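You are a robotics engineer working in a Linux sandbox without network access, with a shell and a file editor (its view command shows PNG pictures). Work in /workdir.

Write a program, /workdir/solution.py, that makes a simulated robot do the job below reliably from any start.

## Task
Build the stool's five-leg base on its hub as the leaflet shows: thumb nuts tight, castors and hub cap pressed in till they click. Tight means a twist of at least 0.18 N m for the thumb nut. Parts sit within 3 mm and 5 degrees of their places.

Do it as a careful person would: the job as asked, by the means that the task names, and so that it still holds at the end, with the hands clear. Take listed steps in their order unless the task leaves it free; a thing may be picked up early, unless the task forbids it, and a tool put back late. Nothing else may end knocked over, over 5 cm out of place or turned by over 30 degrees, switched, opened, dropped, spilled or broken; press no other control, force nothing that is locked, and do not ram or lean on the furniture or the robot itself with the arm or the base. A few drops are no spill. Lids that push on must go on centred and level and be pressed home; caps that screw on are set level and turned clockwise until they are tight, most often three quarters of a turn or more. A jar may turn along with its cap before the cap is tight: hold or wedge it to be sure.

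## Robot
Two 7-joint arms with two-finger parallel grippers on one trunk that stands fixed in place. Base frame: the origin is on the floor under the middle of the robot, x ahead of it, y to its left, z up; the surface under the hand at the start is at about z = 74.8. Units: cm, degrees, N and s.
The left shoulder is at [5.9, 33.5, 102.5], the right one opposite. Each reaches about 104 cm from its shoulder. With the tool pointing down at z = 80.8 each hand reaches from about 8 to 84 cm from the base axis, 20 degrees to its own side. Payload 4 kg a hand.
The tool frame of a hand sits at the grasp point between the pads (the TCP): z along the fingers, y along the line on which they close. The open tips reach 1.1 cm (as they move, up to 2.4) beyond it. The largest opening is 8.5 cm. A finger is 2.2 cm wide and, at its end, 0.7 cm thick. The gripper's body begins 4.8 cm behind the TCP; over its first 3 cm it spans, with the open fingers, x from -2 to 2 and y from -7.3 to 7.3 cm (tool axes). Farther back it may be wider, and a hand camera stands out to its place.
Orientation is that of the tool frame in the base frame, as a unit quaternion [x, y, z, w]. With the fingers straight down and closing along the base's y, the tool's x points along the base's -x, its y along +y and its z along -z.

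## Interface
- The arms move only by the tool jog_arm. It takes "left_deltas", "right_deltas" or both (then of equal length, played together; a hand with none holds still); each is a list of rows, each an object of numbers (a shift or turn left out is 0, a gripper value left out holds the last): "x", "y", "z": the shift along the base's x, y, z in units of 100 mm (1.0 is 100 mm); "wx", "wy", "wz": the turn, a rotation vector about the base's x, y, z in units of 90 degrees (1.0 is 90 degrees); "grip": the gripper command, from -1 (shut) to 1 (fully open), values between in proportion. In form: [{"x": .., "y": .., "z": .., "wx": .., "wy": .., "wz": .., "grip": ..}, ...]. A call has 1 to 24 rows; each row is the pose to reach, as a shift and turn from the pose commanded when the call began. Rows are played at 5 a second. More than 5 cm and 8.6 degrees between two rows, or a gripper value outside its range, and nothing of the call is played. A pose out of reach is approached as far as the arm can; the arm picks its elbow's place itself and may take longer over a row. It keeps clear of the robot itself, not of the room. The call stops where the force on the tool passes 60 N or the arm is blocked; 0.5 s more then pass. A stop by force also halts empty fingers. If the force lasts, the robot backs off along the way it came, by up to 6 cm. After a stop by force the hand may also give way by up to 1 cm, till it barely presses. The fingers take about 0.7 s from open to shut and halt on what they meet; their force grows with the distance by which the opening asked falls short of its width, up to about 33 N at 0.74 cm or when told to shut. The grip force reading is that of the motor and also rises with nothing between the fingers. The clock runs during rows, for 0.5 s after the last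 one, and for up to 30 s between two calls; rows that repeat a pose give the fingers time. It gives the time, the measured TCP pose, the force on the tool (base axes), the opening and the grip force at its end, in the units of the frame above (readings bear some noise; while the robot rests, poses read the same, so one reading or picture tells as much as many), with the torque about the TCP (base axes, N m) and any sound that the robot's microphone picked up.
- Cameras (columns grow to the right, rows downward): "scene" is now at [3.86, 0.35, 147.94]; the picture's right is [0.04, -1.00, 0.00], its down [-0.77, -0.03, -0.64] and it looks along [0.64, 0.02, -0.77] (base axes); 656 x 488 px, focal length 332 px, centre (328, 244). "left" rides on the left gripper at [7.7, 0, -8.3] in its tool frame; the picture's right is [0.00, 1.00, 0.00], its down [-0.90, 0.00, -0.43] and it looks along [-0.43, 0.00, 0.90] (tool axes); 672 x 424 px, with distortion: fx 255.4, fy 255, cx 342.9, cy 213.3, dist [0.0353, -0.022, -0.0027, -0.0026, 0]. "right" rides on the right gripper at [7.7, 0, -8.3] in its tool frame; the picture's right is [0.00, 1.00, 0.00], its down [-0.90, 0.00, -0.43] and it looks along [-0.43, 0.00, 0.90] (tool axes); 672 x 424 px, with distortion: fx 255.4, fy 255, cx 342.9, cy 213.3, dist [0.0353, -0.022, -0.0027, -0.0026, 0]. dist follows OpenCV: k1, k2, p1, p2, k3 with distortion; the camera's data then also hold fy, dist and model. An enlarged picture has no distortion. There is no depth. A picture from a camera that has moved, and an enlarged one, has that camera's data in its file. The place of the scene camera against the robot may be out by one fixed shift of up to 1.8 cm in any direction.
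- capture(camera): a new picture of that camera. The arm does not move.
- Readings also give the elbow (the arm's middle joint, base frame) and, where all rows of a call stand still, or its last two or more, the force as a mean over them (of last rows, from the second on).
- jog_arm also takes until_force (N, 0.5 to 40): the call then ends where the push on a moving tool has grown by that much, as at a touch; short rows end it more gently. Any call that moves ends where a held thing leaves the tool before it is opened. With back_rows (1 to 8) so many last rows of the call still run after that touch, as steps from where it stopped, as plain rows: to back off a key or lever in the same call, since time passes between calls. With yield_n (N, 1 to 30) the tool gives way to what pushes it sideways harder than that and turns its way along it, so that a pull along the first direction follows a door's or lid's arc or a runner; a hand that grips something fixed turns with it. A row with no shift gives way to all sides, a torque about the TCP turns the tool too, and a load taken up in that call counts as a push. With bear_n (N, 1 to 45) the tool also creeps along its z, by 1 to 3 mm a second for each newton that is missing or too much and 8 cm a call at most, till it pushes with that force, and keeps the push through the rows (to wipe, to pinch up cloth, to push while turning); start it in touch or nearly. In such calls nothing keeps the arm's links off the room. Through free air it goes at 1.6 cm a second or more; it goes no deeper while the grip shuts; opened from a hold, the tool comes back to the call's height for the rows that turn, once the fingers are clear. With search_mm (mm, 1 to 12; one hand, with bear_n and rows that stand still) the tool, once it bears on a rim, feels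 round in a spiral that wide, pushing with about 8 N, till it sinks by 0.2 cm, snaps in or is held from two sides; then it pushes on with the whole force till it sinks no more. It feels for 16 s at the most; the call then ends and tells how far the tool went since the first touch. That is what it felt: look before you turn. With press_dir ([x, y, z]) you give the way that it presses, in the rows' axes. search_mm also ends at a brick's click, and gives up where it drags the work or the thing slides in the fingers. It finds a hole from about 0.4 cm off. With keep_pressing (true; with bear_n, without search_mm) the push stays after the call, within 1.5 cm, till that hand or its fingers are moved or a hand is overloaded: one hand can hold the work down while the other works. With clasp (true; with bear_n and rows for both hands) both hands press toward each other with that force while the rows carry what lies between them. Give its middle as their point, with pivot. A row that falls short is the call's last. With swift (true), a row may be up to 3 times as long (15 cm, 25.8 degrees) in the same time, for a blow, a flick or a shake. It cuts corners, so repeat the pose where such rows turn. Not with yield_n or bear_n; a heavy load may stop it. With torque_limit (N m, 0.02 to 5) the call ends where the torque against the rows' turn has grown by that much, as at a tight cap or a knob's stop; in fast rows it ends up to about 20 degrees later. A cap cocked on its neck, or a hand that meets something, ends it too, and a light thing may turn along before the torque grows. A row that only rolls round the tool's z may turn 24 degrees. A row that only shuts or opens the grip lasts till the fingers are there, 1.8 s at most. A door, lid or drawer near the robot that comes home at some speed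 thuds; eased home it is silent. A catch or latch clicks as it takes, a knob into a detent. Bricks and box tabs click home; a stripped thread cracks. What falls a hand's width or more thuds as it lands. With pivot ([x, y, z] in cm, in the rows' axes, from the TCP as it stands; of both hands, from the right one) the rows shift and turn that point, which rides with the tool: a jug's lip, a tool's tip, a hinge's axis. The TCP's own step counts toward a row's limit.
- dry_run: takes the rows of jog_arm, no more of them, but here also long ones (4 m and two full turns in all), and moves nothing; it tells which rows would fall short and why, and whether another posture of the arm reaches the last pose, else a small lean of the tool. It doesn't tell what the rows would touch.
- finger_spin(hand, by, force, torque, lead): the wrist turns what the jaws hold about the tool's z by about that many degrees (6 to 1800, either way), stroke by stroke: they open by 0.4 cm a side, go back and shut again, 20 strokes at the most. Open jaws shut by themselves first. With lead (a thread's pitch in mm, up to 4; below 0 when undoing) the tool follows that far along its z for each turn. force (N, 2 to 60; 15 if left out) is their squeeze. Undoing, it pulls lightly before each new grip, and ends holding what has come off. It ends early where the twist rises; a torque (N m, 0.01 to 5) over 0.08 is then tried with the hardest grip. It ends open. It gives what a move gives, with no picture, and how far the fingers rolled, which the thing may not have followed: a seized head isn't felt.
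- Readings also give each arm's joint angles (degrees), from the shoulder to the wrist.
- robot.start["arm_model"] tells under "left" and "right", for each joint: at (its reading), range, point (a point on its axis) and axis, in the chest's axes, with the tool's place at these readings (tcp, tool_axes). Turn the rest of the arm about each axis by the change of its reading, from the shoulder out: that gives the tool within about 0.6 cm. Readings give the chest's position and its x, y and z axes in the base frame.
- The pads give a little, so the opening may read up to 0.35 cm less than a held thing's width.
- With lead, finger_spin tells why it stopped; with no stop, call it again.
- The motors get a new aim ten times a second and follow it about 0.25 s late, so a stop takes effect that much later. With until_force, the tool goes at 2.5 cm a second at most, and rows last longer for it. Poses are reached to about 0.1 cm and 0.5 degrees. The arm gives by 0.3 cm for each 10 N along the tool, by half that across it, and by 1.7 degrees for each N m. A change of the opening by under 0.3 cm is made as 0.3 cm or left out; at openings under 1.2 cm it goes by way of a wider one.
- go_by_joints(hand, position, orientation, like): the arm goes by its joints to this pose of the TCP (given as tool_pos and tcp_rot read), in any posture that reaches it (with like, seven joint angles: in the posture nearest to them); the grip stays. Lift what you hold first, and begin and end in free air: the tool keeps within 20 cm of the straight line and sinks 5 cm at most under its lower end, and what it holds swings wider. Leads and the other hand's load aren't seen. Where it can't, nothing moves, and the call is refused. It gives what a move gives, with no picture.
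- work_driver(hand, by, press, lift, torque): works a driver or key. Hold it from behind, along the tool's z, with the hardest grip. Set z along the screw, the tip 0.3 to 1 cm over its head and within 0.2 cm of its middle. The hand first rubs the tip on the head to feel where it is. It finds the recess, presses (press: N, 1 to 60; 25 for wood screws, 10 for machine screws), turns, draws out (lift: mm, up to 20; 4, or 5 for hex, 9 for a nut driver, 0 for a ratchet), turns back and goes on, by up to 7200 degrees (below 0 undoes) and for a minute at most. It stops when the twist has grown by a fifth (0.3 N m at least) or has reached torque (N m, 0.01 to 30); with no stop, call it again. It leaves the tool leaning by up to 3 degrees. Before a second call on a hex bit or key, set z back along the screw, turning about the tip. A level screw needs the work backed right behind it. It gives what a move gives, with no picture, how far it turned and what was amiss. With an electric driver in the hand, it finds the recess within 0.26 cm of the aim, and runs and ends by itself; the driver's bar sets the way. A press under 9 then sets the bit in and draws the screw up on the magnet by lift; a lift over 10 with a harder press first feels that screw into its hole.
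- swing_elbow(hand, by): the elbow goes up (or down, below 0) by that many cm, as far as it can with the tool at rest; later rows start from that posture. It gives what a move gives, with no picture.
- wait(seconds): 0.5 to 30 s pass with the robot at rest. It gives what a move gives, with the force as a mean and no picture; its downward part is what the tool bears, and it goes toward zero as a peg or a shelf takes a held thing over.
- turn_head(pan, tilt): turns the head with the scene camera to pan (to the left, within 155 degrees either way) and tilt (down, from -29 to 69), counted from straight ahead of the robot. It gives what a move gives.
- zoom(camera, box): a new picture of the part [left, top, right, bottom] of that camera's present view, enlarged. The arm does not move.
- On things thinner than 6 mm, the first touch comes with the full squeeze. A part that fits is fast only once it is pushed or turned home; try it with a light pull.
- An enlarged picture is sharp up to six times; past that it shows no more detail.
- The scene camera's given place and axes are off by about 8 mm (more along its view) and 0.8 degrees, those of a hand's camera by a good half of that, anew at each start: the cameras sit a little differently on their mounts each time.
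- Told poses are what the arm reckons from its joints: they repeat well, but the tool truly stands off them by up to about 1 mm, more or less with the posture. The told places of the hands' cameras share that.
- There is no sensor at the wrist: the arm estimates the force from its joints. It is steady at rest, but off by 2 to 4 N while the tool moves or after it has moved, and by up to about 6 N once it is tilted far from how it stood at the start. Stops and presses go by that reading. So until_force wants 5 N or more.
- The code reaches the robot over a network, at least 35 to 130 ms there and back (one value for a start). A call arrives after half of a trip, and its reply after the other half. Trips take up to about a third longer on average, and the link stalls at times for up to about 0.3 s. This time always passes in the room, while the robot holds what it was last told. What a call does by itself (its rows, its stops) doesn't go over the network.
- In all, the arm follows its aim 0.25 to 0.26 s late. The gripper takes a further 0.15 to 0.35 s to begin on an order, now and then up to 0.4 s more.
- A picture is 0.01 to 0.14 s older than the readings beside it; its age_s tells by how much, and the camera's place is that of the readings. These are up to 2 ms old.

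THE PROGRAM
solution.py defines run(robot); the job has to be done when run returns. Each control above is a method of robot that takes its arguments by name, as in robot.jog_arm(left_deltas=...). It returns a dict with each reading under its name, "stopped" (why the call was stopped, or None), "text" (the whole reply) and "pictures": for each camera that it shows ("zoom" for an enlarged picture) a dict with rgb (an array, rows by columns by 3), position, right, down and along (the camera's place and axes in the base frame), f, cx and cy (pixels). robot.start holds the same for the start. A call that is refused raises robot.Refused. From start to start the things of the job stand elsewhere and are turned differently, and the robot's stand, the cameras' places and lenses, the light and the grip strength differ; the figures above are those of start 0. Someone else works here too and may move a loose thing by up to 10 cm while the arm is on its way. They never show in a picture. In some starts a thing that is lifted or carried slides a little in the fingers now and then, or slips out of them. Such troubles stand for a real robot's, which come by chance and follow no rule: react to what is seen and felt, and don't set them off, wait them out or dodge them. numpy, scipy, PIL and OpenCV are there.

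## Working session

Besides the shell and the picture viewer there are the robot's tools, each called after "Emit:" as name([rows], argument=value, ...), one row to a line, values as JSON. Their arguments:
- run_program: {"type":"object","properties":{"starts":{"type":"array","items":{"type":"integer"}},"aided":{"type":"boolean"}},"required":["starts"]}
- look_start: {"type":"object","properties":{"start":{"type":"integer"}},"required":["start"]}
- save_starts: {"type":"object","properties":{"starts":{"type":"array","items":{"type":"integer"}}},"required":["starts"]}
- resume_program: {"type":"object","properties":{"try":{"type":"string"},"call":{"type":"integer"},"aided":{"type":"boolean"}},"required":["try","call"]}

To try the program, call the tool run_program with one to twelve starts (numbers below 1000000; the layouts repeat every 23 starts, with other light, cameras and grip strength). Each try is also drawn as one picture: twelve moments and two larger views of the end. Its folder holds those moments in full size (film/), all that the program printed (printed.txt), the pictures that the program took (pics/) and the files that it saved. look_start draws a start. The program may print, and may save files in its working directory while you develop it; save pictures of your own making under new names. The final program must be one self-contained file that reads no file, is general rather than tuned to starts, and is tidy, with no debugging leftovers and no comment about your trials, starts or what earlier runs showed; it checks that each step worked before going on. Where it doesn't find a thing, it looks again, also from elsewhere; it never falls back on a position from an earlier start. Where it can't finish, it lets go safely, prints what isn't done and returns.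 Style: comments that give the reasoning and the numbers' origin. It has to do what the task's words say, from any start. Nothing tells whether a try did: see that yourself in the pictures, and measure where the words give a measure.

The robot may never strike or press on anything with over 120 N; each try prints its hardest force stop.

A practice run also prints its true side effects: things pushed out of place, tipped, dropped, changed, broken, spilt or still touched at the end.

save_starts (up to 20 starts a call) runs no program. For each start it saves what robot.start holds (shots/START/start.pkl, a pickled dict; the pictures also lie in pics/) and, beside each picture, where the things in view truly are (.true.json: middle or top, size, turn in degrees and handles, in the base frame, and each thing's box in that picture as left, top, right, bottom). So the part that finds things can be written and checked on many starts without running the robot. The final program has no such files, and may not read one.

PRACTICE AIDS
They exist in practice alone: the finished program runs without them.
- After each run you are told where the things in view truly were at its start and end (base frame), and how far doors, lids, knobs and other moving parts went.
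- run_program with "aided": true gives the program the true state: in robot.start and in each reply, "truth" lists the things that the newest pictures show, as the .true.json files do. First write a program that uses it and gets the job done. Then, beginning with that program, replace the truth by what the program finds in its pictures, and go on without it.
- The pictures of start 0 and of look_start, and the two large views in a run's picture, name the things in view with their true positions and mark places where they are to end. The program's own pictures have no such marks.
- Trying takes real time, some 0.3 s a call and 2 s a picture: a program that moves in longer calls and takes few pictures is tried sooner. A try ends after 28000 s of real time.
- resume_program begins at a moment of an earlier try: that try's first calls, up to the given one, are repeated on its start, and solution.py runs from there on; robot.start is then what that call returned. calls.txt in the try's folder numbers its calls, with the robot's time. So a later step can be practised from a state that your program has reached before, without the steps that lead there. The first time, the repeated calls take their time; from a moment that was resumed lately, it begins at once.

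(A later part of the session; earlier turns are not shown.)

```bash
cd /workdir && cat dev/p70_job.py
```

```text
# ----------------------------------------------------------------------------------------------
# The job
# ----------------------------------------------------------------------------------------------

# How far above its place a part first meets its counterpart, and how far above it a light push leaves it:
# a nut on the first thread, a castor or the cap on its catch.
ENTRY = {LEG: STUD_TOP, RING: TUBE_TOP - LEG_HEIGHT, NUT: STUD_TOP - LEG_HEIGHT - RING_PLATE,
         CASTOR: STEM_LENGTH, CAP: CAP_PLUG}
SHORT_OF_HOME = {LEG: 0.3, RING: 0.3, NUT: 0.74, CASTOR: 0.55, CAP: 0.45}
PUSHES = {CASTOR: (24, 30), CAP: (15, 22, 30)}  # N; the task says that push fits take up to 30
TWIST = 0.26  # N m: the task's 0.18, and a margin for the error of the wrist's reading
TOLERANCE = 0.3, 5  # cm and degrees, from the task's text


def entry(kind, spot):
    """How far above a spot a part first meets something."""
    return ENTRY[kind] if spot.base else 0


def felt_hold(tool, hold, goal):
    """How a castor sits in the fingers, if its stem has gone part way into its hole and jammed there.

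    Whatever the hand had to go aside for that is put down to a turn about the line between the pads.
    """
    believed = carried(tool @ inverse(hold), STEM_MIDDLE)
    miss = carried(goal, STEM_MIDDLE) - believed
    if not 0 < -miss[2] < STEM_LENGTH - 0.5:
        return hold
    way = np.cross(tool[:3, 1], believed - tool[:3, 3])[:2]
    return hold @ turn(EY, -np.degrees(miss[:2] @ way / (way @ way)))


class Job:
    def __init__(self, robot):
        bearing = float(robot.start["head pan, tilt"][0])  # the head starts out looking at the work
        self.link, self.scene, self.head = Link(robot), Scene(bearing), Camera("scene")
        self.arms = [Arm(self.link, "left", bearing), Arm(self.link, "right", bearing)]
        self.planner = Planner(self.scene, self.arms)
        self.last_look = None  # the number of the hand's newest picture, if nothing has been moved since
        self.studied = []  # places that were studied since the last move
        self.sought = None  # what was missing when the robot last looked everywhere

    def use(self, arm):
        """Only one arm is over the table at a time, and it starts afresh if it has wound itself up."""
        for other in self.arms:
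            if other is not arm or other.is_wound_up:
                other.park(self.planner.heights())

    def arm_for(self, point):
        """The nearer one of the arms that take part."""
        return min(self.planner.arms, key=lambda arm: np.linalg.norm(point - arm.shoulder))

    # Looking round

    def head_picture(self):
        """A picture of the whole table with the arms out of the way, enlarged in six parts."""
        scene = self.scene

        def boxes(picture):
            picture.set_balance(scene)
            scene.find_table(picture)
            picture.set_balance(scene)
            corners = picture.pixels(picture.slopes(np.column_stack([scene.table, np.full(4, scene.table_height)])))
            low, high = np.maximum(corners.min(0), 0), np.minimum(corners.max(0), picture.tiles[0][1].shape[1::-1])
            size = (high - low) / (3, 2)
            return [(low + size * k - 4, low + size * (k + np.ones(2)) + 4) for k in np.ndindex(3, 2)]

        self.use(None)
        return self.link.picture(self.head, boxes)

    def read_table(self, picture):
        """Finds the fixtures first, as their wood helps to balance the colours for the parts."""
        self.scene.search(picture, FIXTURES, self.scene.middle, 70)
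        picture.set_balance(self.scene)
        self.scene.refresh(picture, self.scene.middle, 65)

    def view(self, arm, point, distance, radius, side=None):
        """A picture of a point, from as nearly this side of it as is easy, or None if it can't be seen."""
        self.use(arm)
        heights = self.planner.heights()
        poses, cost = arm.viewpoints(point, distance, heights)
        if not len(poses):
            return None
        ways = unit(carried(poses, HAND_CAMERA) - point)
        if side is not None:
            hidden = heights.rise(point + np.arange(5.0, distance)[:, None, None] * ways).max(0) > 0
            cost += angle_between(ways, side) / 12 + 3 * hidden
        arm.travel(poses[np.argmin(cost)], heights)
        return arm.look(self.scene, point, radius)

    def look_everywhere(self):
        """With the head, and then with the hands from close by for as long as a part is missing."""
        self.read_table(self.head_picture())
        hub = self.scene.hub
        # Each look covers 15 cm round its point, so points 19 cm apart leave no gaps.
        points = carried(pose(hub) @ turn(EZ, self.scene.facing), square(7, 19).reshape(-1, 3))
        points = points[self.scene.within_table(points) > 0]
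        for point in sorted(points, key=lambda p: (self.arm_for(p).side, np.linalg.norm(p - hub))):
            if self.scene.missing(PARTS):
                picture = self.view(self.arm_for(point), point, 28, 15)
                if picture:
                    self.scene.refresh(picture, point, 13)
        self.sought = len(self.scene.things)

    def views_of_hub(self, arm):
        """Six pictures of the hub, from two distances, with the hand turned and leaning as differently as it can."""
        hub, heights, views = self.scene.hub, self.planner.heights(), []
        for distance in (29, 22) * 3:
            poses, cost = arm.viewpoints(hub, distance, heights)
            if views:
                cost -= np.min([angle_between(poses[:, :3, 0], T[:3, 0]) / 60
                                + angle_between(poses[:, :3, 2], T[:3, 2]) / 25 for T in views], 0)
            views += [poses[np.argmin(cost)]] if len(poses) else []
        self.use(arm)
        pictures = []
        for T in sorted(views, key=lambda T: arm.posture(T).roll):
            self.attempt(arm.travel, T, heights)  # if the arm falls short, a view from there serves as well
            pictures.append(arm.look(self.scene, hub, 9))
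        return pictures

    def calibrate(self, arm, first):
        """Finds where the hand's camera truly sits: only from its true place do all views of the hub agree.

        The first arm also fixes where the hub is, and the second how far its own reckoning is off from that.
        """
        scene, stand, pictures = self.scene, self.scene.stand, self.views_of_hub(arm)
        if first:
            # By the task's figures the head's camera may be 3 cm out, and a hand's by 0.7 cm and 0.7 degrees.
            T = fit(scene, pictures, stand, stand.pose, leeway(2, (0, 0, 2)), (4, 4, 3, 2, 1.5), count=200)
            self.move_scene(T @ inverse(stand.pose))
            for picture in pictures:
                picture.set_balance(scene)
        T = fit(scene, pictures, stand, stand.pose, leeway(1, (0, 0, 1)) if first else leeway(0.2, 0),
                (2, 2, 1.5, 1, 0.7, 0.5, 0.3, 0.2, 0.15, 0.1, 0.1), leeway(0.7, 0.7), 500)
        shown, length = np.sum([edge_evidence(scene, picture, stand, T) for picture in pictures], 0)
        if shown < SHOWN * length:
            arm.camera.mount = np.eye(4)
            raise Setback(f"the {arm.name} camera's pictures of the hub don't agree")
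        if first:
            self.move_scene(T @ inverse(stand.pose))
        else:
            arm.offset += (stand.pose - T)[:3, 3]

    def move_scene(self, T):
        """Corrects everything that was seen by the same shift and turn."""
        for thing in self.scene.things:
            thing.pose = T @ thing.pose
        self.scene.table = carried(T, np.column_stack([self.scene.table, np.zeros(4)]))[:, :2]
        self.scene.table_height += T[2, 3]

    def get_ready(self, pan):
        """Finds the things on the table, with the head turned this way, and sets all three cameras right."""
        scene = self.scene
        scene.things.clear()
        self.head.mount = np.eye(4)
        self.link.call("turn_head", pan=float(pan), tilt=50)
        picture = self.head_picture()
        self.read_table(picture)
        if not scene.all(STAND):
            raise Setback("the hub isn't to be seen")
        stand, seen_at = scene.stand, scene.stand.pose
        # An arm that can hardly get a look at the hub takes no part. The nearer arm goes first.
        arms = [arm for arm in self.arms if len(arm.viewpoints(scene.hub, 29, self.planner.heights())[0]) > 5]
        if not arms:
            raise Setback("the hub is out of reach")
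        self.planner.arms = sorted(arms, key=lambda arm: np.linalg.norm(scene.hub - arm.shoulder))
        for arm in self.planner.arms:
            self.calibrate(arm, arm is self.planner.arms[0])
        # With the hub known, the head's camera can be set right too, and its picture read again.
        self.head.mount = inverse(picture.told) @ stand.pose @ inverse(seen_at) @ picture.told
        fit(scene, [picture], stand, stand.pose, leeway(0, 0), (1, 0.7, 0.5, 0.3, 0.2), leeway(1, 0.7), 500)
        scene.things[:] = [stand]
        scene.find_table(picture)
        self.read_table(picture)
        # Castors will be stood in the kit's rail, so that has to be known as well as the hub.
        for kit in scene.all(KIT):
            picture = self.view(self.arm_for(kit.centre), kit.pose[:3, 3] + RAIL_TOP * EZ, 27, 17)
            if picture:
                spread = leeway((1, 1, 0), (0, 0, 1))
                kit.pose = fit(scene, [picture], kit, kit.pose, spread, (1, 0.7, 0.4, 0.25, 0.15), count=600)

    # Moving a part

    def inspect(self, move):
        """Brings the hand to hover before a part and looks at it from there, since it may have been moved."""
        arm, thing = move.arm, move.thing
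        self.use(arm)
        if not self.is_feasible(move):
            return
        if abs(arm.opening - move.width - move.spare) > 0.3:
            arm.grip(move.width + move.spare)
        if not self.attempt(arm.travel, move.pick @ shift(z=-HOVER), self.planner.heights()):
            self.planner.shunned.append((arm, move.pick))
            return
        picture = arm.look(self.scene, thing.centre, thing.kind.shape.radius + 2)
        self.last_look = picture.number
        self.scene.refresh(picture, thing.centre, 13)
        found = self.found_again(thing)
        if found and found.known:
            found.seen_in = self.last_look  # it may be hidden from here, but nothing speaks against it
        if found and not self.is_confirmed(found):
            if self.was_studied(found):
                self.planner.shunned.append((arm, move.pick))
            self.study(arm, found)

    def found_again(self, thing):
        """The loose thing that stands for this one after a new look, or None."""
        distances = {other: np.linalg.norm(other.centre - thing.centre) for other in self.scene.loose(thing.kind)}
        return min((other for other in distances if distances[other] < 12), key=distances.get, default=None)

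    def study(self, arm, thing):
        """Looks at a part from above and from both ends of its y axis, which for a castor is its axle."""
        self.studied.append(thing.centre)
        thing.known, radius = False, thing.kind.shape.radius + 2
        pictures = [self.view(arm, thing.centre, 21, radius, EZ)]
        if pictures[0]:
            self.scene.refresh(pictures[0], thing.centre, 13)
            thing = self.found_again(thing)
        if not (pictures[0] and thing):
            return
        for side in carried(turn(EZ, heading(thing.pose[:3, 1])) @ turn(EY, [55.0, -55]), EZ):
            with contextlib.suppress(Setback):  # if a view is out of reach, the others have to do
                pictures.append(self.view(arm, thing.centre, 21, radius, side))
        pictures = [picture for picture in pictures if picture and self.scene.in_view(picture, thing) > 0.3]
        if pictures:
            self.scene.cross_check(pictures, thing)

    def was_studied(self, thing):
        return any(np.linalg.norm(place - thing.centre) < 3 for place in self.studied)

    def is_feasible(self, move):
        """Whether the robot agrees that the arm can make a move. If not, the pose that is to blame is shunned."""
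        goal = move.spot.pose @ move.hold
        move.arm.raise_elbow(15)
        if move.arm.can_follow([move.pick, goal], self.planner.heights(move.thing)):
            return True
        reaches = move.arm.can_follow([move.pick], self.planner.heights(move.thing))
        self.planner.shunned += 2 * [(move.arm, goal if reaches else move.pick)]
        return False

    def is_confirmed(self, thing):
        """Whether the hand's last look showed a part well enough to take it."""
        # Only a castor that lies on a wheel's face or stands in the rail is sure to be read rightly from one side.
        plain = thing.kind is not CASTOR or abs(thing.pose[2, 1]) > 0.7 or self.planner.hole_of(thing)
        return thing.seen_in == self.last_look and (thing.known or (plain and thing.trust > SURE))

    def reach_for(self, move):
        """Puts the open fingers round a part, and tells whether it lies between them as planned."""
        arm, thing = move.arm, move.thing
        if abs(arm.opening - move.width - move.spare) > 0.15:
            arm.grip(move.width + move.spare)
        arm.move(move.pick @ shift(z=-HOVER + 0.5))
        if not arm.feel_exactly_to(move.pick):
            return False
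        # Somebody may have moved it even now.
        picture = arm.look(self.scene, thing.centre, thing.kind.shape.radius + 1)
        return self.scene.in_view(picture, thing) < 0.3 or self.sits_at(picture, thing, thing.pose, 0.6, 12)

    def take(self, move):
        """Grips a part and tells whether that worked; if not, the hand is back where it hovered."""
        arm = move.arm
        if self.reach_for(move):
            arm.grip(0)
            # The fingers stop at the part's width, give or take the pads' 0.3 cm, only if they have it as planned.
            if abs(arm.opening - move.width) < 0.3:
                return True
            arm.grip(move.width + move.spare)
        arm.move(move.pick @ shift(z=-HOVER))
        return False

    def lift(self, arm, height):
        """Pulls lightly on what the hand holds, and tells whether it came along."""
        return arm.feel_to(shift(z=height) @ arm.tool, 11)

    def find_in_hand(self, arm, thing, picture):
        """Where the picture shows the held part."""
        scene, kind, tool, believed = self.scene, thing.kind, arm.tool, thing.pose
        # The pads fix the part along their line. It can slide between them, most easily downward, and turn
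        # about that line; but a castor's turn can't be told from the wheels' side, where its stem is hidden.
        # A leg that was picked askew may have been turned square.
        told = not (kind is CASTOR and arm.hold[0, 0] > 0.7)
        little = leeway((0.08, 0.04, 0.15), (0.7, 1.5 * told, 2), tool, tool)
        much = leeway((0.4, 0.05, 0.7), (10 if kind is LEG else 3, 10 * told, 5), tool, tool)
        down = tool[:3, 1] * tool[2, 1] - EZ
        poses = [fit(scene, [picture], thing, believed, little, (0.3, 0.2, 0.12, 0.08))]
        poses += [fit(scene, [picture], thing, pose(slide * down) @ believed, much, (1, 1, 0.7, 0.4, 0.2, 0.12, 0.08))
                  for slide in (0, 1.2)]
        shares = np.array([edge_share(scene, picture, thing, T) for T in poses])
        if shares.max() < 0.3:
            raise Setback(f"the {kind.name} doesn't sit in the fingers as it should")
        # A freer fit always finds a few more edges, so it has to be clearly better.
        return poses[np.argmax(shares - (0, 0.08, 0.1))]

    def sight_in(self, arm, thing, spot):
        """From one picture over the spot, finds how the part sits in the fingers, and gives where it has to go."""
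        scene, kind = self.scene, thing.kind
        thing.pose = arm.tool @ inverse(arm.hold)
        picture = arm.look(scene, (thing.centre + spot.pose[:3, 3]) / 2, kind.shape.radius + 3)
        thing.pose = self.find_in_hand(arm, thing, picture)
        arm.hold = inverse(thing.pose) @ arm.tool
        goal = spot.pose
        if spot.base:
            # The arm's own reckoning is up to a millimetre out, and differently so in each posture.
            base, spread = spot.base, leeway((0.12, 0.12, 0.03), (0, 0, 0.15))
            seen = fit(scene, [picture.cropped()], base, base.pose, spread, (0.3, 0.2, 0.12, 0.08), count=1200)
            goal = seen @ inverse(base.pose) @ goal
        if kind in (NUT, CAP):
            goal = goal @ turn(EZ, step_of(inverse(goal) @ thing.pose)[5])
        return goal

    def lower(self, arm, kind, goal, spot):
        """Sets a part down lightly, and tells whether it has gone as deep as it should."""
        def gap():
            return (arm.tool - home)[2, 3]

        home = goal @ arm.hold
        # A part that has turned in the fingers may need a pose that the hand can't take.
        if lean_of(home) > STEEPEST + 5 or not arm.feel_exactly_to(shift(z=entry(kind, spot) + 0.5) @ home):
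            raise Setback(f"the {kind.name} can't be brought over its place")
        # A stop needs 5 N or more to be told from the reading's error; short rows keep the touch gentle.
        arm.move(shift(z=-0.3) @ home, 0.17, until_force=6)
        if spot.base and gap() > SHORT_OF_HOME[kind]:
            arm.push(8, search_mm=3)
            return -0.4 < gap() < SHORT_OF_HOME[kind]
        # A castor that meets nothing on its way down has gone by the side of its hole.
        return not (spot.base and kind is CASTOR and gap() < -0.18)

    def press_home(self, arm, kind):
        """Presses a castor or the cap till it clicks, and tells whether it did."""
        for force in PUSHES[kind]:
            if self.link.has_heard(CATCHING):
                return True
            arm.push(force)
        return self.link.has_heard(CATCHING)

    def drive_home(self, arm, kind, spot):
        """Gives the full push to a castor or cap that has caught in its seat unheard."""
        if is_seat(spot) and kind in PUSHES:
            arm.push(PUSHES[kind][-1])

    def tighten(self, arm):
        """Spins a nut down, and tells whether it became tight."""
        arm.gripping = False  # the spin ends with the fingers open
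        # The nut has six turns to go at 1 mm a turn, and a call makes two or more.
        for _ in range(5):
            reply = self.link.call("finger_spin", hand=arm.name, by=1800, lead=1.0, torque=TWIST, force=15)
            if "torque" in (reply["stopped"] or ""):
                return True
        return False

    def let_go(self, arm, width):
        """Opens the fingers a little and backs off along them."""
        if arm.opening < width + LETTING_GO - 0.3:
            arm.grip(width + LETTING_GO)
        arm.move(arm.tool @ shift(z=-HOVER), 0.8)

    def deliver(self, move, spot):
        """Carries the held part to a spot and puts it there, looking anew before each of three attempts."""
        arm, thing, kind = move.arm, move.thing, move.thing.kind
        push_fit, above = is_seat(spot) and kind in PUSHES, shift(z=entry(kind, spot) + CLEARANCE)
        load = carried(inverse(arm.hold), kind.shape.edge_points[::5])
        arm.travel(above @ spot.pose @ arm.hold, self.planner.heights(thing), load)
        for _ in range(3):
            goal = self.sight_in(arm, thing, spot)
            self.link.sounds.difference_update(CATCHING)
            if self.lower(arm, kind, goal, spot) and (not push_fit or self.press_home(arm, kind)):
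                break
            height = (above @ goal @ arm.hold - arm.tool)[2, 3]
            if kind is CASTOR:
                arm.hold = felt_hold(arm.tool, arm.hold, goal)
            if not self.lift(arm, height):
                self.drive_home(arm, kind, spot)  # it has caught after all
                break
        else:
            raise Setback(f"the {kind.name} doesn't go in")
        self.leave(move, spot, goal, *TOLERANCE)

    def leave(self, move, spot, goal, length, degrees):
        """Tightens a nut, lets go of the part, and looks whether it is within so many cm and degrees of its goal."""
        arm, thing = move.arm, move.thing
        fast = is_seat(spot) and (thing.kind is not NUT or self.tighten(arm))
        self.let_go(arm, move.width)
        thing.pose, thing.trust = goal, SURE
        picture = arm.look(self.scene, thing.centre, thing.kind.shape.radius + 2.5)
        self.last_look = picture.number
        if fast and self.sits_at(picture, thing, goal, length, degrees):
            thing.pose, thing.fixed = spot.pose, True
            self.planner.visited.clear()
        else:
            self.planner.visited.append(thing.centre)
        self.scene.refresh(picture, thing.centre, 13)

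    def sits_at(self, picture, thing, goal, length, degrees):
        """Whether the picture shows a part within so many cm and degrees of a pose."""
        T = fit(self.scene, [picture], thing, goal, leeway((0.2, 0.2, 0.3), 3), (0.6, 0.4, 0.25, 0.15, 0.1))
        shown = edge_share(self.scene, picture, thing, T) > SHOWN
        away = np.linalg.norm(carried(T - goal, thing.kind.shape.middle))
        return shown and away < length and turned_apart(thing.kind, T, goal) < degrees

    def transfer(self, move):
        """Makes a move with the hand that hovers before its part. What won't go in is set down in the open."""
        arm, thing, planner = move.arm, move.thing, self.planner
        origin = planner.hole_of(thing) or Spot(thing.pose, None)
        if not self.is_feasible(move):
            return
        self.last_look, self.studied = None, []
        if not self.take(move):
            planner.shunned.append((arm, move.pick))
            return
        arm.hold, thing.trust, thing.known = move.hold, 0, False
        if not self.lift(arm, 1.5):
            self.leave_stuck(move)
            return
        try:
            self.deliver(move, move.spot)
        except Setback as setback:
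            if not arm.holds_something:
                raise
            print(f"{setback}; it is set down to be taken anew")
            planner.shunned += [(arm, move.pick), (arm, move.spot.pose @ move.hold)]
            self.deliver(move, planner.refuge(move) or origin)
            self.study(arm, thing)

    def leave_stuck(self, move):
        """A part that doesn't come along is wedged, or has caught in its seat and is now driven fully home."""
        arm, thing = move.arm, move.thing
        spot = self.planner.seat_of(thing) or Spot(thing.pose, None)
        arm.move(move.pick)
        self.planner.shunned.append((arm, move.pick))
        self.drive_home(arm, thing.kind, spot)
        self.leave(move, spot, spot.pose, 0.6, 10)

    def let_go_safely(self):
        """Any hand that still holds a part sets it down where it is; then the hands rise."""
        for arm in self.arms:
            if not arm.is_at(arm.parking, 1, 5):
                if arm.holds_something:
                    arm.move(shift(z=self.scene.table_height - arm.tool[2, 3]) @ arm.tool, 0.3, until_force=6)
                    arm.grip(arm.opening + LETTING_GO)
                arm.move(shift(z=max(0, self.scene.table_height + 14 - arm.tool[2, 3])) @ arm.tool)

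    # The whole

    def unfinished(self):
        """The kinds of part that aren't all in place yet, in the leaflet's order."""
        return [kind for kind in PARTS if sum(thing.fixed for thing in self.scene.all(kind)) < kind.count]

    def review(self):
        """Looks at the base from above, and takes any part that is no longer in its seat for loose."""
        hub = self.scene.hub
        picture = self.view(self.arm_for(hub), hub, 36, 22, EZ)
        if not picture:
            return
        # The ring's shiny plate shows too few edges from here; the nuts couldn't sit rightly without it.
        for thing in [thing for thing in self.scene.things if thing.fixed and thing.kind in (LEG, NUT, CASTOR, CAP)]:
            if self.scene.in_view(picture, thing) > 0.5 and not self.sits_at(picture, thing, thing.pose, 0.5, 10):
                print(f"a {thing.kind.name} is no longer in its seat")
                thing.fixed, thing.trust = False, 0
        self.scene.refresh(picture, hub, 22)

    def mind_catches(self, move):
        """If a push fit was heard to come apart during a move, those near its ends have to be pressed in again."""
        if self.link.has_heard(UNCATCHING):
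            ends = np.array([move.pick[:3, 3], move.spot.pose[:3, 3]])
            for thing in self.scene.things:
                near = np.linalg.norm(ends - thing.centre, axis=1).min() < 12  # the hand's half span, and a castor
                if near and thing.fixed and thing.kind in PUSHES and thing is not move.thing:
                    thing.fixed, thing.trust = False, 0

    def step(self):
        """Plans from what is known, and then either looks at the part that is next or moves it."""
        if self.scene.missing(PARTS) and len(self.scene.things) != self.sought:
            self.look_everywhere()
        kind = self.unfinished()[0]
        move = self.planner.next_move(kind)
        if move is None:
            # A part may only seem to be beyond help because its pose was misread.
            for thing in self.scene.loose():
                matters = thing.kind is kind or self.planner.is_clutter(thing)
                if matters and not (thing.known or self.was_studied(thing)):
                    self.study(self.arm_for(thing.centre), thing)
                    return
            self.planner.shunned.clear()
            raise Setback(f"there is no way to go on with the {kind.name}")
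        if self.is_confirmed(move.thing) and is_poised(move.arm, move.pick):
            try:
                self.transfer(move)
            finally:
                self.mind_catches(move)
        else:
            self.inspect(move)
        if kind not in self.unfinished():
            self.review()

    def attempt(self, action, *arguments):
        """Does something, and tells whether it went without a setback."""
        try:
            action(*arguments)
        except (Setback, ValueError) as setback:  # numpy raises the latter if there is nothing to reckon with
            print(setback)
            return False
        return True

    def build(self):
        """Works till the base is built or there is no getting further. After a setback it looks round afresh."""
        if not any(self.attempt(self.get_ready, pan) for pan in self.scene.bearing + np.array([0, -15, 15])):
            return
        setbacks = 0
        # A part takes two steps a move and seldom more than three moves; the limit only ends a vain circle.
        for _ in range(300):
            if not self.unfinished() or setbacks > 20:
                break
            if not self.attempt(self.step):
                setbacks += 1
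                self.attempt(self.let_go_safely)
                self.attempt(self.look_everywhere)


def run(robot):
    job = Job(robot)
    job.build()
    job.attempt(job.let_go_safely)
    job.attempt(job.use, None)
    for kind in job.unfinished():
        left = kind.count - sum(thing.fixed for thing in job.scene.all(kind))
        print(f"Not done: {kind.name}, {left} of {kind.count} not in place")
    if not job.unfinished():
        print("The base is built.")
```

```bash
cd /workdir && cat dev/p20_shapes.py dev/p30_vision.py
```

```text
# ----------------------------------------------------------------------------------------------
# The things of the job. Their sizes were measured in enlarged pictures of the hand cameras.
# ----------------------------------------------------------------------------------------------

FIFTHS = turn(EZ, 72.0 * np.arange(5))
HUB_HEIGHT = 3.6  # of the hub's disc over the table
STUD_CIRCLE, STUD_TOP, TUBE_TOP = 5.2, 3.7, 3.95  # a radius, and two heights over the disc
LEG_LENGTH, LEG_HEIGHT = 12.8, 2.4  # from hole to hole, and upright
RING_PLATE = 0.4  # its thickness
STEM_OFFSET, STEM_COLLAR, STEM_LENGTH = 1.7, 2.85, 1.92  # a castor's collar lies so far beside and under its axle
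STEM_MIDDLE = np.array([-STEM_OFFSET, 0, -STEM_COLLAR - STEM_LENGTH / 2])
CAP_PLUG = 0.87  # how deep the cap goes into the hub's tube
RAIL_TOP = 3.26  # of the kit's rail over the table
RAIL_HOLES = pose([(7.5 * k, 0, RAIL_TOP) for k in range(-2, 3)])


def stand_pieces():
    """The hub on its jig. The origin is on top of the disc, and x points to a stud."""
    floor = 1.2 - HUB_HEIGHT
    corner = [(15.78 + 3 * np.cos(a), 3 * np.sin(a), 0) for a in np.radians([-36, -18, 0, 18, 36])]
    hub = [(0, -0.4), (7.05, -0.4), (7.05, 0), (2.36, 0), (2.36, TUBE_TOP), (1.93, TUBE_TOP), (1.93, 0), (0, 0)]
    pieces = [lathe(hub, STEEL), prism(carried(FIFTHS, corner).reshape(-1, 3)[:, :2], -HUB_HEIGHT, floor, WOOD)]
    for at in FIFTHS:
        pieces += [rod(0.29, 0, STUD_TOP, STEEL, 10, at @ shift(STUD_CIRCLE)),
                   block((14.9, 16.33), (-1.67, 1.67), (floor, 0), WOOD, at)]
        for side in (1, -1):
            pieces += [block((4.6, 6.58), (1.69 * side, 1.9 * side), (0, 0.97), STEEL, at),
                       block((14.9, 16.33), (1.4 * side, 1.73 * side), (0, 0.9), WOOD, at)]
    return pieces


def kit_pieces():
    """The kit's board, with a rail that has holes for castors, two bars for the ring, and pins for nuts."""
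    pieces = [block((-17.8, 18.2), (-20, 3.3), (0, 0.8), WOOD),
              block((-16.3, 16.7), (-1.5, 1.5), (0.8, RAIL_TOP), WOOD)]
    pieces += [rod(0.6, 1, RAIL_TOP + 0.01, BLACK, 14, shift(*hole[:2, 3])) for hole in RAIL_HOLES]
    pieces += [block((x - 0.5, x + 0.5), (-19, -7), (0.8, 1.6), WOOD) for x in (-13.8, -5.8)]
    pins = [(1.6, -9), (7.7, -9), (13.9, -9), (1.6, -16), (7.7, -16)]
    return pieces + [rod(0.25, 0.8, 1.4, WOOD, 6, shift(x, y)) for x, y in pins]


def leaflet_pieces():
    """A card that leans back. Its face is cut into strips, so that the height map follows its slope."""
    side = [(z, 0) for z in np.linspace(0, 30.4, 17)] + [(30.4, 0.3), (0, 0.3)]
    at = shift(z=0.15) @ turn(EY, 30) @ pose(rotation=np.array([EZ, EX, EY]).T)
    return [prism(side, -21.2, 21.2, PAPER, at)]


def leg_pieces():
    """The origin is at the bottom of the small hole, x points to the tip, and the ribs are up."""
    end = [(1.6 * np.cos(a), 1.6 * np.sin(a)) for a in np.radians(np.linspace(90, 270, 13))]
    pockets = [[(1.62, 1.2), (1.62, -1.29), (2.96, -1.24)], [(1.88, 1.28), (3.27, -1.22), (4.58, 1.17)],
               [(3.57, -1.21), (6.18, -1.09), (4.92, 1.16)], [(5.25, 1.14), (6.55, -1.15), (7.8, 1.02)],
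               [(6.95, -1.06), (9.38, -0.95), (8.2, 1.1)], [(8.63, 0.99), (9.85, -1.05), (11.0, 0.88)],
               [(10.32, -0.9), (11.38, -0.86), (11.38, 0.87)]]
    top = LEG_HEIGHT - 0.1, LEG_HEIGHT + 0.01
    return [prism(end + [(1.6, -1.6), (11.8, -1.14), (11.8, 1.14), (1.6, 1.6)], 0, LEG_HEIGHT, DARK),
            rod(1.35, 0, LEG_HEIGHT, DARK, 24, shift(LEG_LENGTH)),
            rod(0.345, -0.01, top[1], BLACK, 12), rod(0.575, *top, BLACK, 12, shift(LEG_LENGTH)),
            *(prism(pocket, *top, BLACK) for pocket in pockets)]


def ring_pieces():
    """The origin is under the middle, and x points to a hole. Open sheets leave the holes free."""
    t = RING_PLATE
    pieces = [lathe([(5.65, 0), (6.8, 0), (6.8, t), (5.65, t)], STEEL, 60),
              lathe([(4.75, t), (2.86, t), (2.86, 1.2), (2.45, 1.2), (2.45, 0), (4.75, 0)], STEEL, 40)]
    for at in FIFTHS:
        pieces += [lathe([(0.95, t), (0.36, t), (0.36, 0), (0.95, 0)], STEEL, 16, at=at @ shift(STUD_CIRCLE)),
                   lathe([(5.7, t), (4.7, t)], STEEL, 6, (6, 66), at),
                   lathe([(4.7, 0), (5.7, 0)], STEEL, 6, (6, 66), at)]
    return pieces


def nut_pieces():
    """The origin is under the brass sleeve. The ten shallow lobes of the knob are replaced by their mean radius."""
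    profile = [(0, 0), (0.68, 0), (0.68, 1.19), (1.325, 1.19), (1.325, 2.4), (0, 2.4)]
    return [lathe(profile, [BRASS, BRASS, RED, RED, RED], 44)]


def castor_pieces():
    """The origin is in the middle of the twin wheel, y along its axle; the stem points down, at x < 0."""
    axle = turn(EX, -90)
    half = [(1.77, 0.46), (2.0, 0.46), (2.0, 1.9), (1.92, 2.08), (1.74, 2.16), (1.475, 2.16), (0, 2.2)]
    paints = [GREY] * 5 + [DARK]
    tip = -STEM_COLLAR - STEM_LENGTH
    stem = [(0, tip), (0.445, tip), (0.545, tip + 0.12), (0.545, -STEM_COLLAR), (0.83, -STEM_COLLAR),
            (0.83, -2.56), (0.83, 0.04), (0, 0.04)]
    hood = [(2.05, -2.07), (2.3, -2.07), (2.3, 2.07), (2.05, 2.07), (2.05, -2.07)]
    return [lathe([(r, -y) for r, y in half[::-1]] + half, paints[::-1] + [DARK] + paints, 28, at=axle),
            lathe(hood, DARK, 14, (5.7, 174.3), axle),
            lathe(stem, [STEEL] * 5 + [DARK] * 2, 16, at=shift(-STEM_OFFSET))]


def cap_pieces():
    """The origin is under the plug."""
    profile = [(0, 0), (1.85, 0), (1.85, CAP_PLUG), (2.35, CAP_PLUG), (2.35, 1.65), (2.15, 1.8), (0, 1.8)]
    return [lathe(profile, BLUE, 32)]


def finger_joint(opening):
    """A finger swings on a link of 5.715 cm: where that link ends (y, z in the tool frame), and its angle."""
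    angle = np.arcsin(opening / 11.43 - 0.094)
    return np.array([1.27 + 5.715 * np.sin(angle), 5.715 * np.cos(angle) - 7.72]), angle


def fingertip(opening):
    """How far the fingers reach beyond the TCP: as the task says, 1.1 cm when open and 2.4 when shut."""
    return finger_joint(opening)[0][1] + 4.45


def finger_pieces(opening):
    """Both fingers with their links, drawn in the plane in which they swing."""
    joint, angle = finger_joint(opening)
    pad, tip = opening / 2, fingertip(opening)
    outer = joint + (1.79, -0.65)
    knuckle = np.array([3.06, -8.37]) + 3.17 * np.array([np.sin(angle + 0.99), np.cos(angle + 0.99)])

    def link(a, b, half):
        along = unit(b - a) * half
        across = np.array([-along[1], along[0]])
        return [a - along - across, b + along - across, b + along + across, a - along + across]

    plates = [([(pad, tip - 3.75), (pad + 0.75, tip - 3.75), (pad + 0.75, tip), (pad, tip)], 1.1),
              ([joint + (-0.6, -0.5), outer + (0.5, -0.5), outer + (0.5, 0.5), (pad + 1.5, tip - 2.3),
                (pad + 0.75, tip - 1.7), (pad + 0.2, tip - 3.75)], 1.35),
              (link(np.array([1.27, -7.72]), joint, 0.55), 1.95),
              (link(knuckle, outer, 0.55), 1.35), (link(np.array([3.06, -8.37]), knuckle, 0.6), 1.35)]
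    plane = pose(rotation=np.array([EY, EZ, EX]).T)
    return [prism(outline, -half, half, GRIPPER, turn(EZ, side) @ plane)
            for outline, half in plates for side in (0, 180)]


def body_pieces():
    """The gripper's body, the hand camera on its bracket, and the wrist."""
    return [block((-2, 2), (-3.8, 3.8), (-9, -6.2), GRIPPER), rod(3.9, -14.5, -8, GRIPPER, 12),
            block((3, 9.6), (-2.4, 2.4), (-12.5, -8.6), GRIPPER), rod(4.6, -33, -14.5, GRIPPER, 12),
            block((3, 8.5), (-4.8, 4.8), (-19, -14), GRIPPER)]


@functools.lru_cache(None)
def gripper_shape(opening):
    return Shape(finger_pieces(opening) + body_pieces())


# ----------------------------------------------------------------------------------------------
# Pictures. They are always read at points in space, so that lenses and zooms don't matter elsewhere.
# ----------------------------------------------------------------------------------------------

# Every picture is scaled so that the table and the wood have these colours.
STANDARD = {TABLE: (94, 114, 100), WOOD: (136, 119, 90)}
# The colours of the paints, measured in pictures scaled that way, as means and spreads of three logarithms:
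# brightness, red over green, and blue over green.
# Steel has a second colour for where it mirrors the wall, and black for holes in the wood.
COLOURS = [(BLACK, (3.1, 0, 0), (0.4, 0.1, 0.1)), (BLACK, (3.8, 0.13, -0.27), (0.25, 0.1, 0.15)),
           (DARK, (3.85, -0.01, -0.03), (0.4, 0.07, 0.07)), (GREY, (4.6, -0.01, 0), (0.3, 0.035, 0.05)),
           (STEEL, (4.9, -0.01, -0.01), (0.35, 0.035, 0.05)), (STEEL, (4.8, 0.04, -0.1), (0.25, 0.03, 0.05)),
           (RED, (4.3, 0.85, -0.1), (0.35, 0.22, 0.12)), (BRASS, (4.1, 0.28, -0.7), (0.5, 0.15, 0.27)),
           (BLUE, (4.4, -0.4, 0.42), (0.35, 0.12, 0.12)), (WOOD, (4.72, 0.115, -0.25), (0.3, 0.035, 0.055)),
           (TABLE, (4.6, -0.165, -0.115), (0.3, 0.04, 0.035)), (PAPER, (5.1, 0.01, -0.03), (0.2, 0.03, 0.04))]
LEVELS = 64  # per channel in the table of colours; their steps grow with the brightness, up to 400


def colour_features(rgb):
    logs = np.log(rgb + 10)  # the 10 keeps the grain of dark places from counting as colour
    return np.stack([logs.mean(-1), logs[..., 0] - logs[..., 1], logs[..., 2] - logs[..., 1]], -1)


@functools.lru_cache(None)
def paint_table():
    """For every colour, the logarithm of how well each paint explains it: 0 at best, and -3 at worst."""
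    levels = ((np.arange(LEVELS, dtype=np.float32) + 0.5) / LEVELS) ** 2 * 400
    features = colour_features(np.stack(np.meshgrid(levels, levels, levels, indexing="ij"), -1).reshape(-1, 3))
    density = np.zeros((len(features), ROOM + 1), np.float32)
    for paint, mean, spread in COLOURS:
        # Long tails, since shadows and reflections throw colours far off.
        density[:, paint] += (1 + np.sum(((features - mean) / spread) ** 2, 1) / 6) ** -4.5 / np.prod(spread)
    table = np.log(0.05 + 0.95 * density / density.max(1, keepdims=True))
    table[:, GRIPPER:] = 0
    return table


def likeness(colours):
    """The rows of the paint table for these colours."""
    level = np.minimum(np.sqrt(colours / 400) * LEVELS, LEVELS - 1).astype(np.int32)
    return paint_table()[level @ np.array([LEVELS ** 2, LEVELS, 1], np.int32)]


class Camera:
    def __init__(self, name):
        self.name = name
        self.mount = np.eye(4)  # where the camera truly is, seen from its told place


class Picture:
    """A whole picture of one camera, with the enlarged parts that were taken from the same place."""

    numbers = itertools.count(1)

    def __init__(self, camera, shot, offset=(0, 0, 0), gripper=None):
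        self.number = next(self.numbers)
        axes = Rotation.from_matrix(np.column_stack([shot["right"], shot["down"], shot["along"]])).as_matrix()
        self.camera, self.told, self.gripper = camera, pose(shot["position"] + np.array(offset), axes), gripper
        self.balance = np.ones(3, np.float32)
        self.tiles = [(shot, cv2.GaussianBlur(shot["rgb"].astype(np.float32), (0, 0), 0.7))]

    @property
    def frame(self):
        return self.told @ self.camera.mount

    @property
    def eye(self):
        return self.frame[:3, 3]

    def add(self, shot):
        """An enlarged part has its own exposure: match it to the whole picture."""
        image = cv2.GaussianBlur(shot["rgb"].astype(np.float32), (0, 0), 0.9)
        v, u = np.mgrid[10:image.shape[0] - 10:8, 10:image.shape[1] - 10:8]
        rays = np.stack([u - shot["cx"], v - shot["cy"], np.full(u.shape, shot["f"])], -1)
        whole = self.read(0, self.slopes(carried(self.frame, rays)).reshape(-1, 2))[0].mean(0)
        self.tiles.append((shot, image * whole / image[v, u].mean((0, 1))))

    def sees_from_above(self, points):
        """Whether the lines of sight fall by 20 degrees or more. Flatter ones show things against the room."""
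        return angle_between(self.eye - points, EZ) < 70

    def cropped(self):
        """Only the enlarged parts."""
        part = copy.copy(self)
        part.tiles = self.tiles[1:]
        return part

    def slopes(self, points):
        """The ways to these points, as x and y over z in the camera's frame."""
        frame = self.frame
        local = (points - frame[:3, 3]) @ frame[:3, :3]
        # The lens formula folds back beyond a slope of about 2, which is outside every picture.
        return np.clip(local[..., :2] / np.maximum(local[..., 2:], 1e-3), -1.8, 1.8)

    def pixels(self, slopes, tile=0):
        shot = self.tiles[tile][0]
        x, y = slopes[..., 0], slopes[..., 1]
        if shot.get("dist") is not None:
            k1, k2, p1, p2, k3 = shot["dist"]
            r = x * x + y * y
            radial = 1 + r * (k1 + r * (k2 + r * k3))
            x, y = (x * radial + 2 * p1 * x * y + p2 * (r + 2 * x * x),
                    y * radial + 2 * p2 * x * y + p1 * (r + 2 * y * y))
        return np.stack([shot["f"] * x + shot["cx"], shot.get("fy", shot["f"]) * y + shot["cy"]], -1)

    def read(self, tile, slopes):
        """The colours of one tile along these slopes, and which of them lie inside it."""
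        image = self.tiles[tile][1]
        uv = self.pixels(slopes, tile) - 0.5
        inside = np.all((uv > 1) & (uv < np.array(image.shape[1::-1]) - 2), 1)
        grid = np.resize(uv.astype(np.float32), (len(uv) // 1000 + 1, 1000, 2))  # remap takes no very long rows
        return cv2.remap(image, grid, None, cv2.INTER_LINEAR).reshape(-1, 3)[:len(uv)], inside

    def colours(self, points):
        """The colours toward points of space, and the focal length that they were seen with (0: not seen)."""
        slopes = self.slopes(points).reshape(-1, 2)
        colours, focal = np.zeros((len(slopes), 3), np.float32), np.zeros(len(slopes))
        for tile in sorted(range(len(self.tiles)), key=lambda k: -self.tiles[k][0]["f"]):
            unread = np.flatnonzero(focal == 0)
            if len(unread):
                values, inside = self.read(tile, slopes[unread])
                colours[unread[inside]], focal[unread[inside]] = values[inside], self.tiles[tile][0]["f"]
        return (colours * self.balance).reshape(points.shape), focal.reshape(points.shape[:-1])

    def set_balance(self, scene):
        """Takes out exposure and colour cast, by the places that should show the table or the wood."""
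        x, y = np.meshgrid(np.linspace(-1.2, 1.2, 60), np.linspace(-0.8, 0.8, 40))
        points = carried(self.frame, np.column_stack([x.ravel(), y.ravel(), np.ones(x.size)]))
        colours, focal = self.colours(points)
        paint = np.where(focal > 0, scene.sight(self, points)[1], ROOM)
        table, wood = colours[paint == TABLE], colours[paint == WOOD]
        if len(table):
            # Unknown things may cover much of the table, but it is the greenest thing of any size.
            red = colour_features(table)[:, 1]
            table = table[np.abs(red - np.percentile(red, 20)) < 0.06]
        ratios = np.concatenate([STANDARD[TABLE] / (table + 1), STANDARD[WOOD] / (wood + 1)])
        if len(ratios) > 10:
            level = np.exp(np.log(ratios).mean(1, keepdims=True))
            self.balance = (self.balance * np.median(level) * np.median(ratios / level, 0)).astype(np.float32)


# ----------------------------------------------------------------------------------------------
# Fitting a shape's edges to pictures
# ----------------------------------------------------------------------------------------------

Edges = collections.namedtuple("Edges", "points outward length pixel miss fitting")


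def match_edges(scene, picture, thing, T, reach, count=300):
    """Looks for the edges of a thing, supposed at T, up to reach cm from where they should show.

    For points on the edges it gives the way outward, the length that they stand for, the size of a
    pixel there, how far outward the picture has the edge, and how well that fits the paints (0 to 1).
    """
    eye = picture.eye
    points, outward, length, inner, outer = thing.kind.shape.outline(carried(inverse(T), eye), count)
    points, outward = carried(T, points), outward @ T[:3, :3].T
    distance, focal = np.linalg.norm(points - eye, axis=1), picture.colours(points)[1]
    depth, behind = scene.sight(picture, points + 0.12 * outward, thing)
    outer = np.where(outer < 0, behind, outer)
    # Edges are of no use if they are hidden, or lie before the gripper or before their own paint.
    keep = (focal > 0) & (depth > 1 - 0.4 / distance) & (outer != GRIPPER) & ((inner != outer) | (inner == STEEL))
    points, outward, inner, outer = points[keep], outward[keep], inner[keep], outer[keep]
    pixel = distance[keep] / focal[keep]
    # The picture is read along a line across each edge: ten steps each way, and three more for the filters.
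    step = np.maximum(reach / 10, 0.8 * pixel)[:, None]
    offsets = np.arange(-13, 14) * step
    line = points[:, None] + offsets[..., None] * outward[:, None]
    aside = (np.cross(unit(points - eye), outward) * step)[:, None]
    colours, focal = picture.colours(np.stack([line - aside, line + aside]))
    colours, rows = colours.mean(0), np.arange(len(points))
    # An edge is a peak of the change of colour; it counts the more, the better the paints on its sides fit.
    change = np.linalg.norm(colours[:, 4:-2] - colours[:, 2:-4], axis=2) / (colours.mean((1, 2))[:, None] + 25)
    like = likeness(colours)
    side = ndimage.uniform_filter1d(like[rows, :, inner] - like[rows, :, outer], 3, axis=1)
    fitting = np.where((inner == STEEL)[:, None], 0.6, 0.08) + np.clip(side[:, 1:-5] - side[:, 5:-1], 0, 1)
    fitting = np.minimum(fitting, 1) * np.minimum(change / 0.12, 1) * (focal > 0).all((0, 2))[:, None]
    peak = change == ndimage.maximum_filter1d(change, 3, axis=1)
    peak[:, [0, -1]] = False
    near = np.exp(-0.5 * (offsets[:, 3:-3] / np.maximum(0.6 * reach, 2 * pixel)[:, None]) ** 2)
    k = np.argmax(peak * fitting * near * change ** 0.5, 1).clip(1, 19)
    # A parabola through the peak and its neighbours places the edge between the steps.
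    a, b, c = change[rows, k - 1], change[rows, k], change[rows, k + 1]
    miss = offsets[rows, k + 3] + step[:, 0] * np.clip(0.5 * (a - c) / np.minimum(a - 2 * b + c, -1e-6), -1, 1)
    return Edges(points, outward, length[keep], pixel, miss, (peak * fitting)[rows, k])


def leeway(shifts, turns, shift_axes=np.eye(4), turn_axes=np.eye(4)):
    """How far a pose may be off, along and about the axes of some frames: one way of being off per column."""
    return block_diag(shift_axes[:3, :3] * shifts, turn_axes[:3, :3] * turns)


def fit(scene, pictures, thing, T, spread, reaches, mount_spread=leeway(0, 0), count=300):
    """The pose near T at which the thing's edges best lie on those in the pictures.

    The spreads are leeways: of the thing about its middle, and of the mount of the pictures' camera,
    which is corrected along with it. There is one round for each reach: the first is about as wide as
    the pose may be off, and the last ones are narrow, so that nearby edges of other things drop out.
    """
    camera, spread, total = pictures[0].camera, block_diag(spread, mount_spread), np.zeros(12)
    for reach in reaches:
        centre = carried(T, thing.kind.shape.middle)
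        matches = [match_edges(scene, picture, thing, T, reach, count) for picture in pictures]
        rows = np.vstack([np.hstack([m.outward, np.radians(np.cross(m.points - centre, m.outward)),
                                     -m.outward @ picture.frame[:3, :3],
                                     np.radians(np.cross(m.outward, m.points - picture.eye) @ picture.frame[:3, :3])])
                          for picture, m in zip(pictures, matches)]) @ spread
        edges = Edges(*map(np.concatenate, zip(*matches)))
        scale, weight = np.maximum(reach / 4, 0.7 * edges.pixel), edges.fitting * edges.length ** 0.5
        # The errors of neighbouring points are alike, so a picture counts as only 25 of them.
        weight *= 25 * len(pictures) / (weight.sum() + 5) / scale ** 2
        step = np.zeros(12)
        # Least squares, repeated with less and less weight on edges that disagree with the rest.
        for widen in (3, 2, 1, 1):
            trusted = rows.T * weight / (1 + ((edges.miss - rows @ step) / (widen * scale)) ** 2) ** 2
            step = np.linalg.solve(trusted @ rows + np.eye(12), trusted @ edges.miss - total)
        total += step
        T = pose(centre) @ nudge((spread @ step)[:6]) @ pose(-centre) @ T
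        camera.mount = camera.mount @ nudge((spread @ step)[6:])
    return T


def edge_evidence(scene, picture, thing, T):
    """The length of the thing's edges that the picture shows where they should be, and of all in view."""
    edges = match_edges(scene, picture, thing, T, 0.15, 400)
    # The meshes are good to about 0.04 cm, and an edge is found to about 0.7 pixels.
    close = np.exp(-0.5 * (edges.miss / (0.04 + 0.7 * edges.pixel)) ** 2)
    return np.sum(edges.length * edges.fitting * close), edges.length.sum() + 0.5


def edge_share(scene, picture, thing, T):
    return np.divide(*edge_evidence(scene, picture, thing, T))
```

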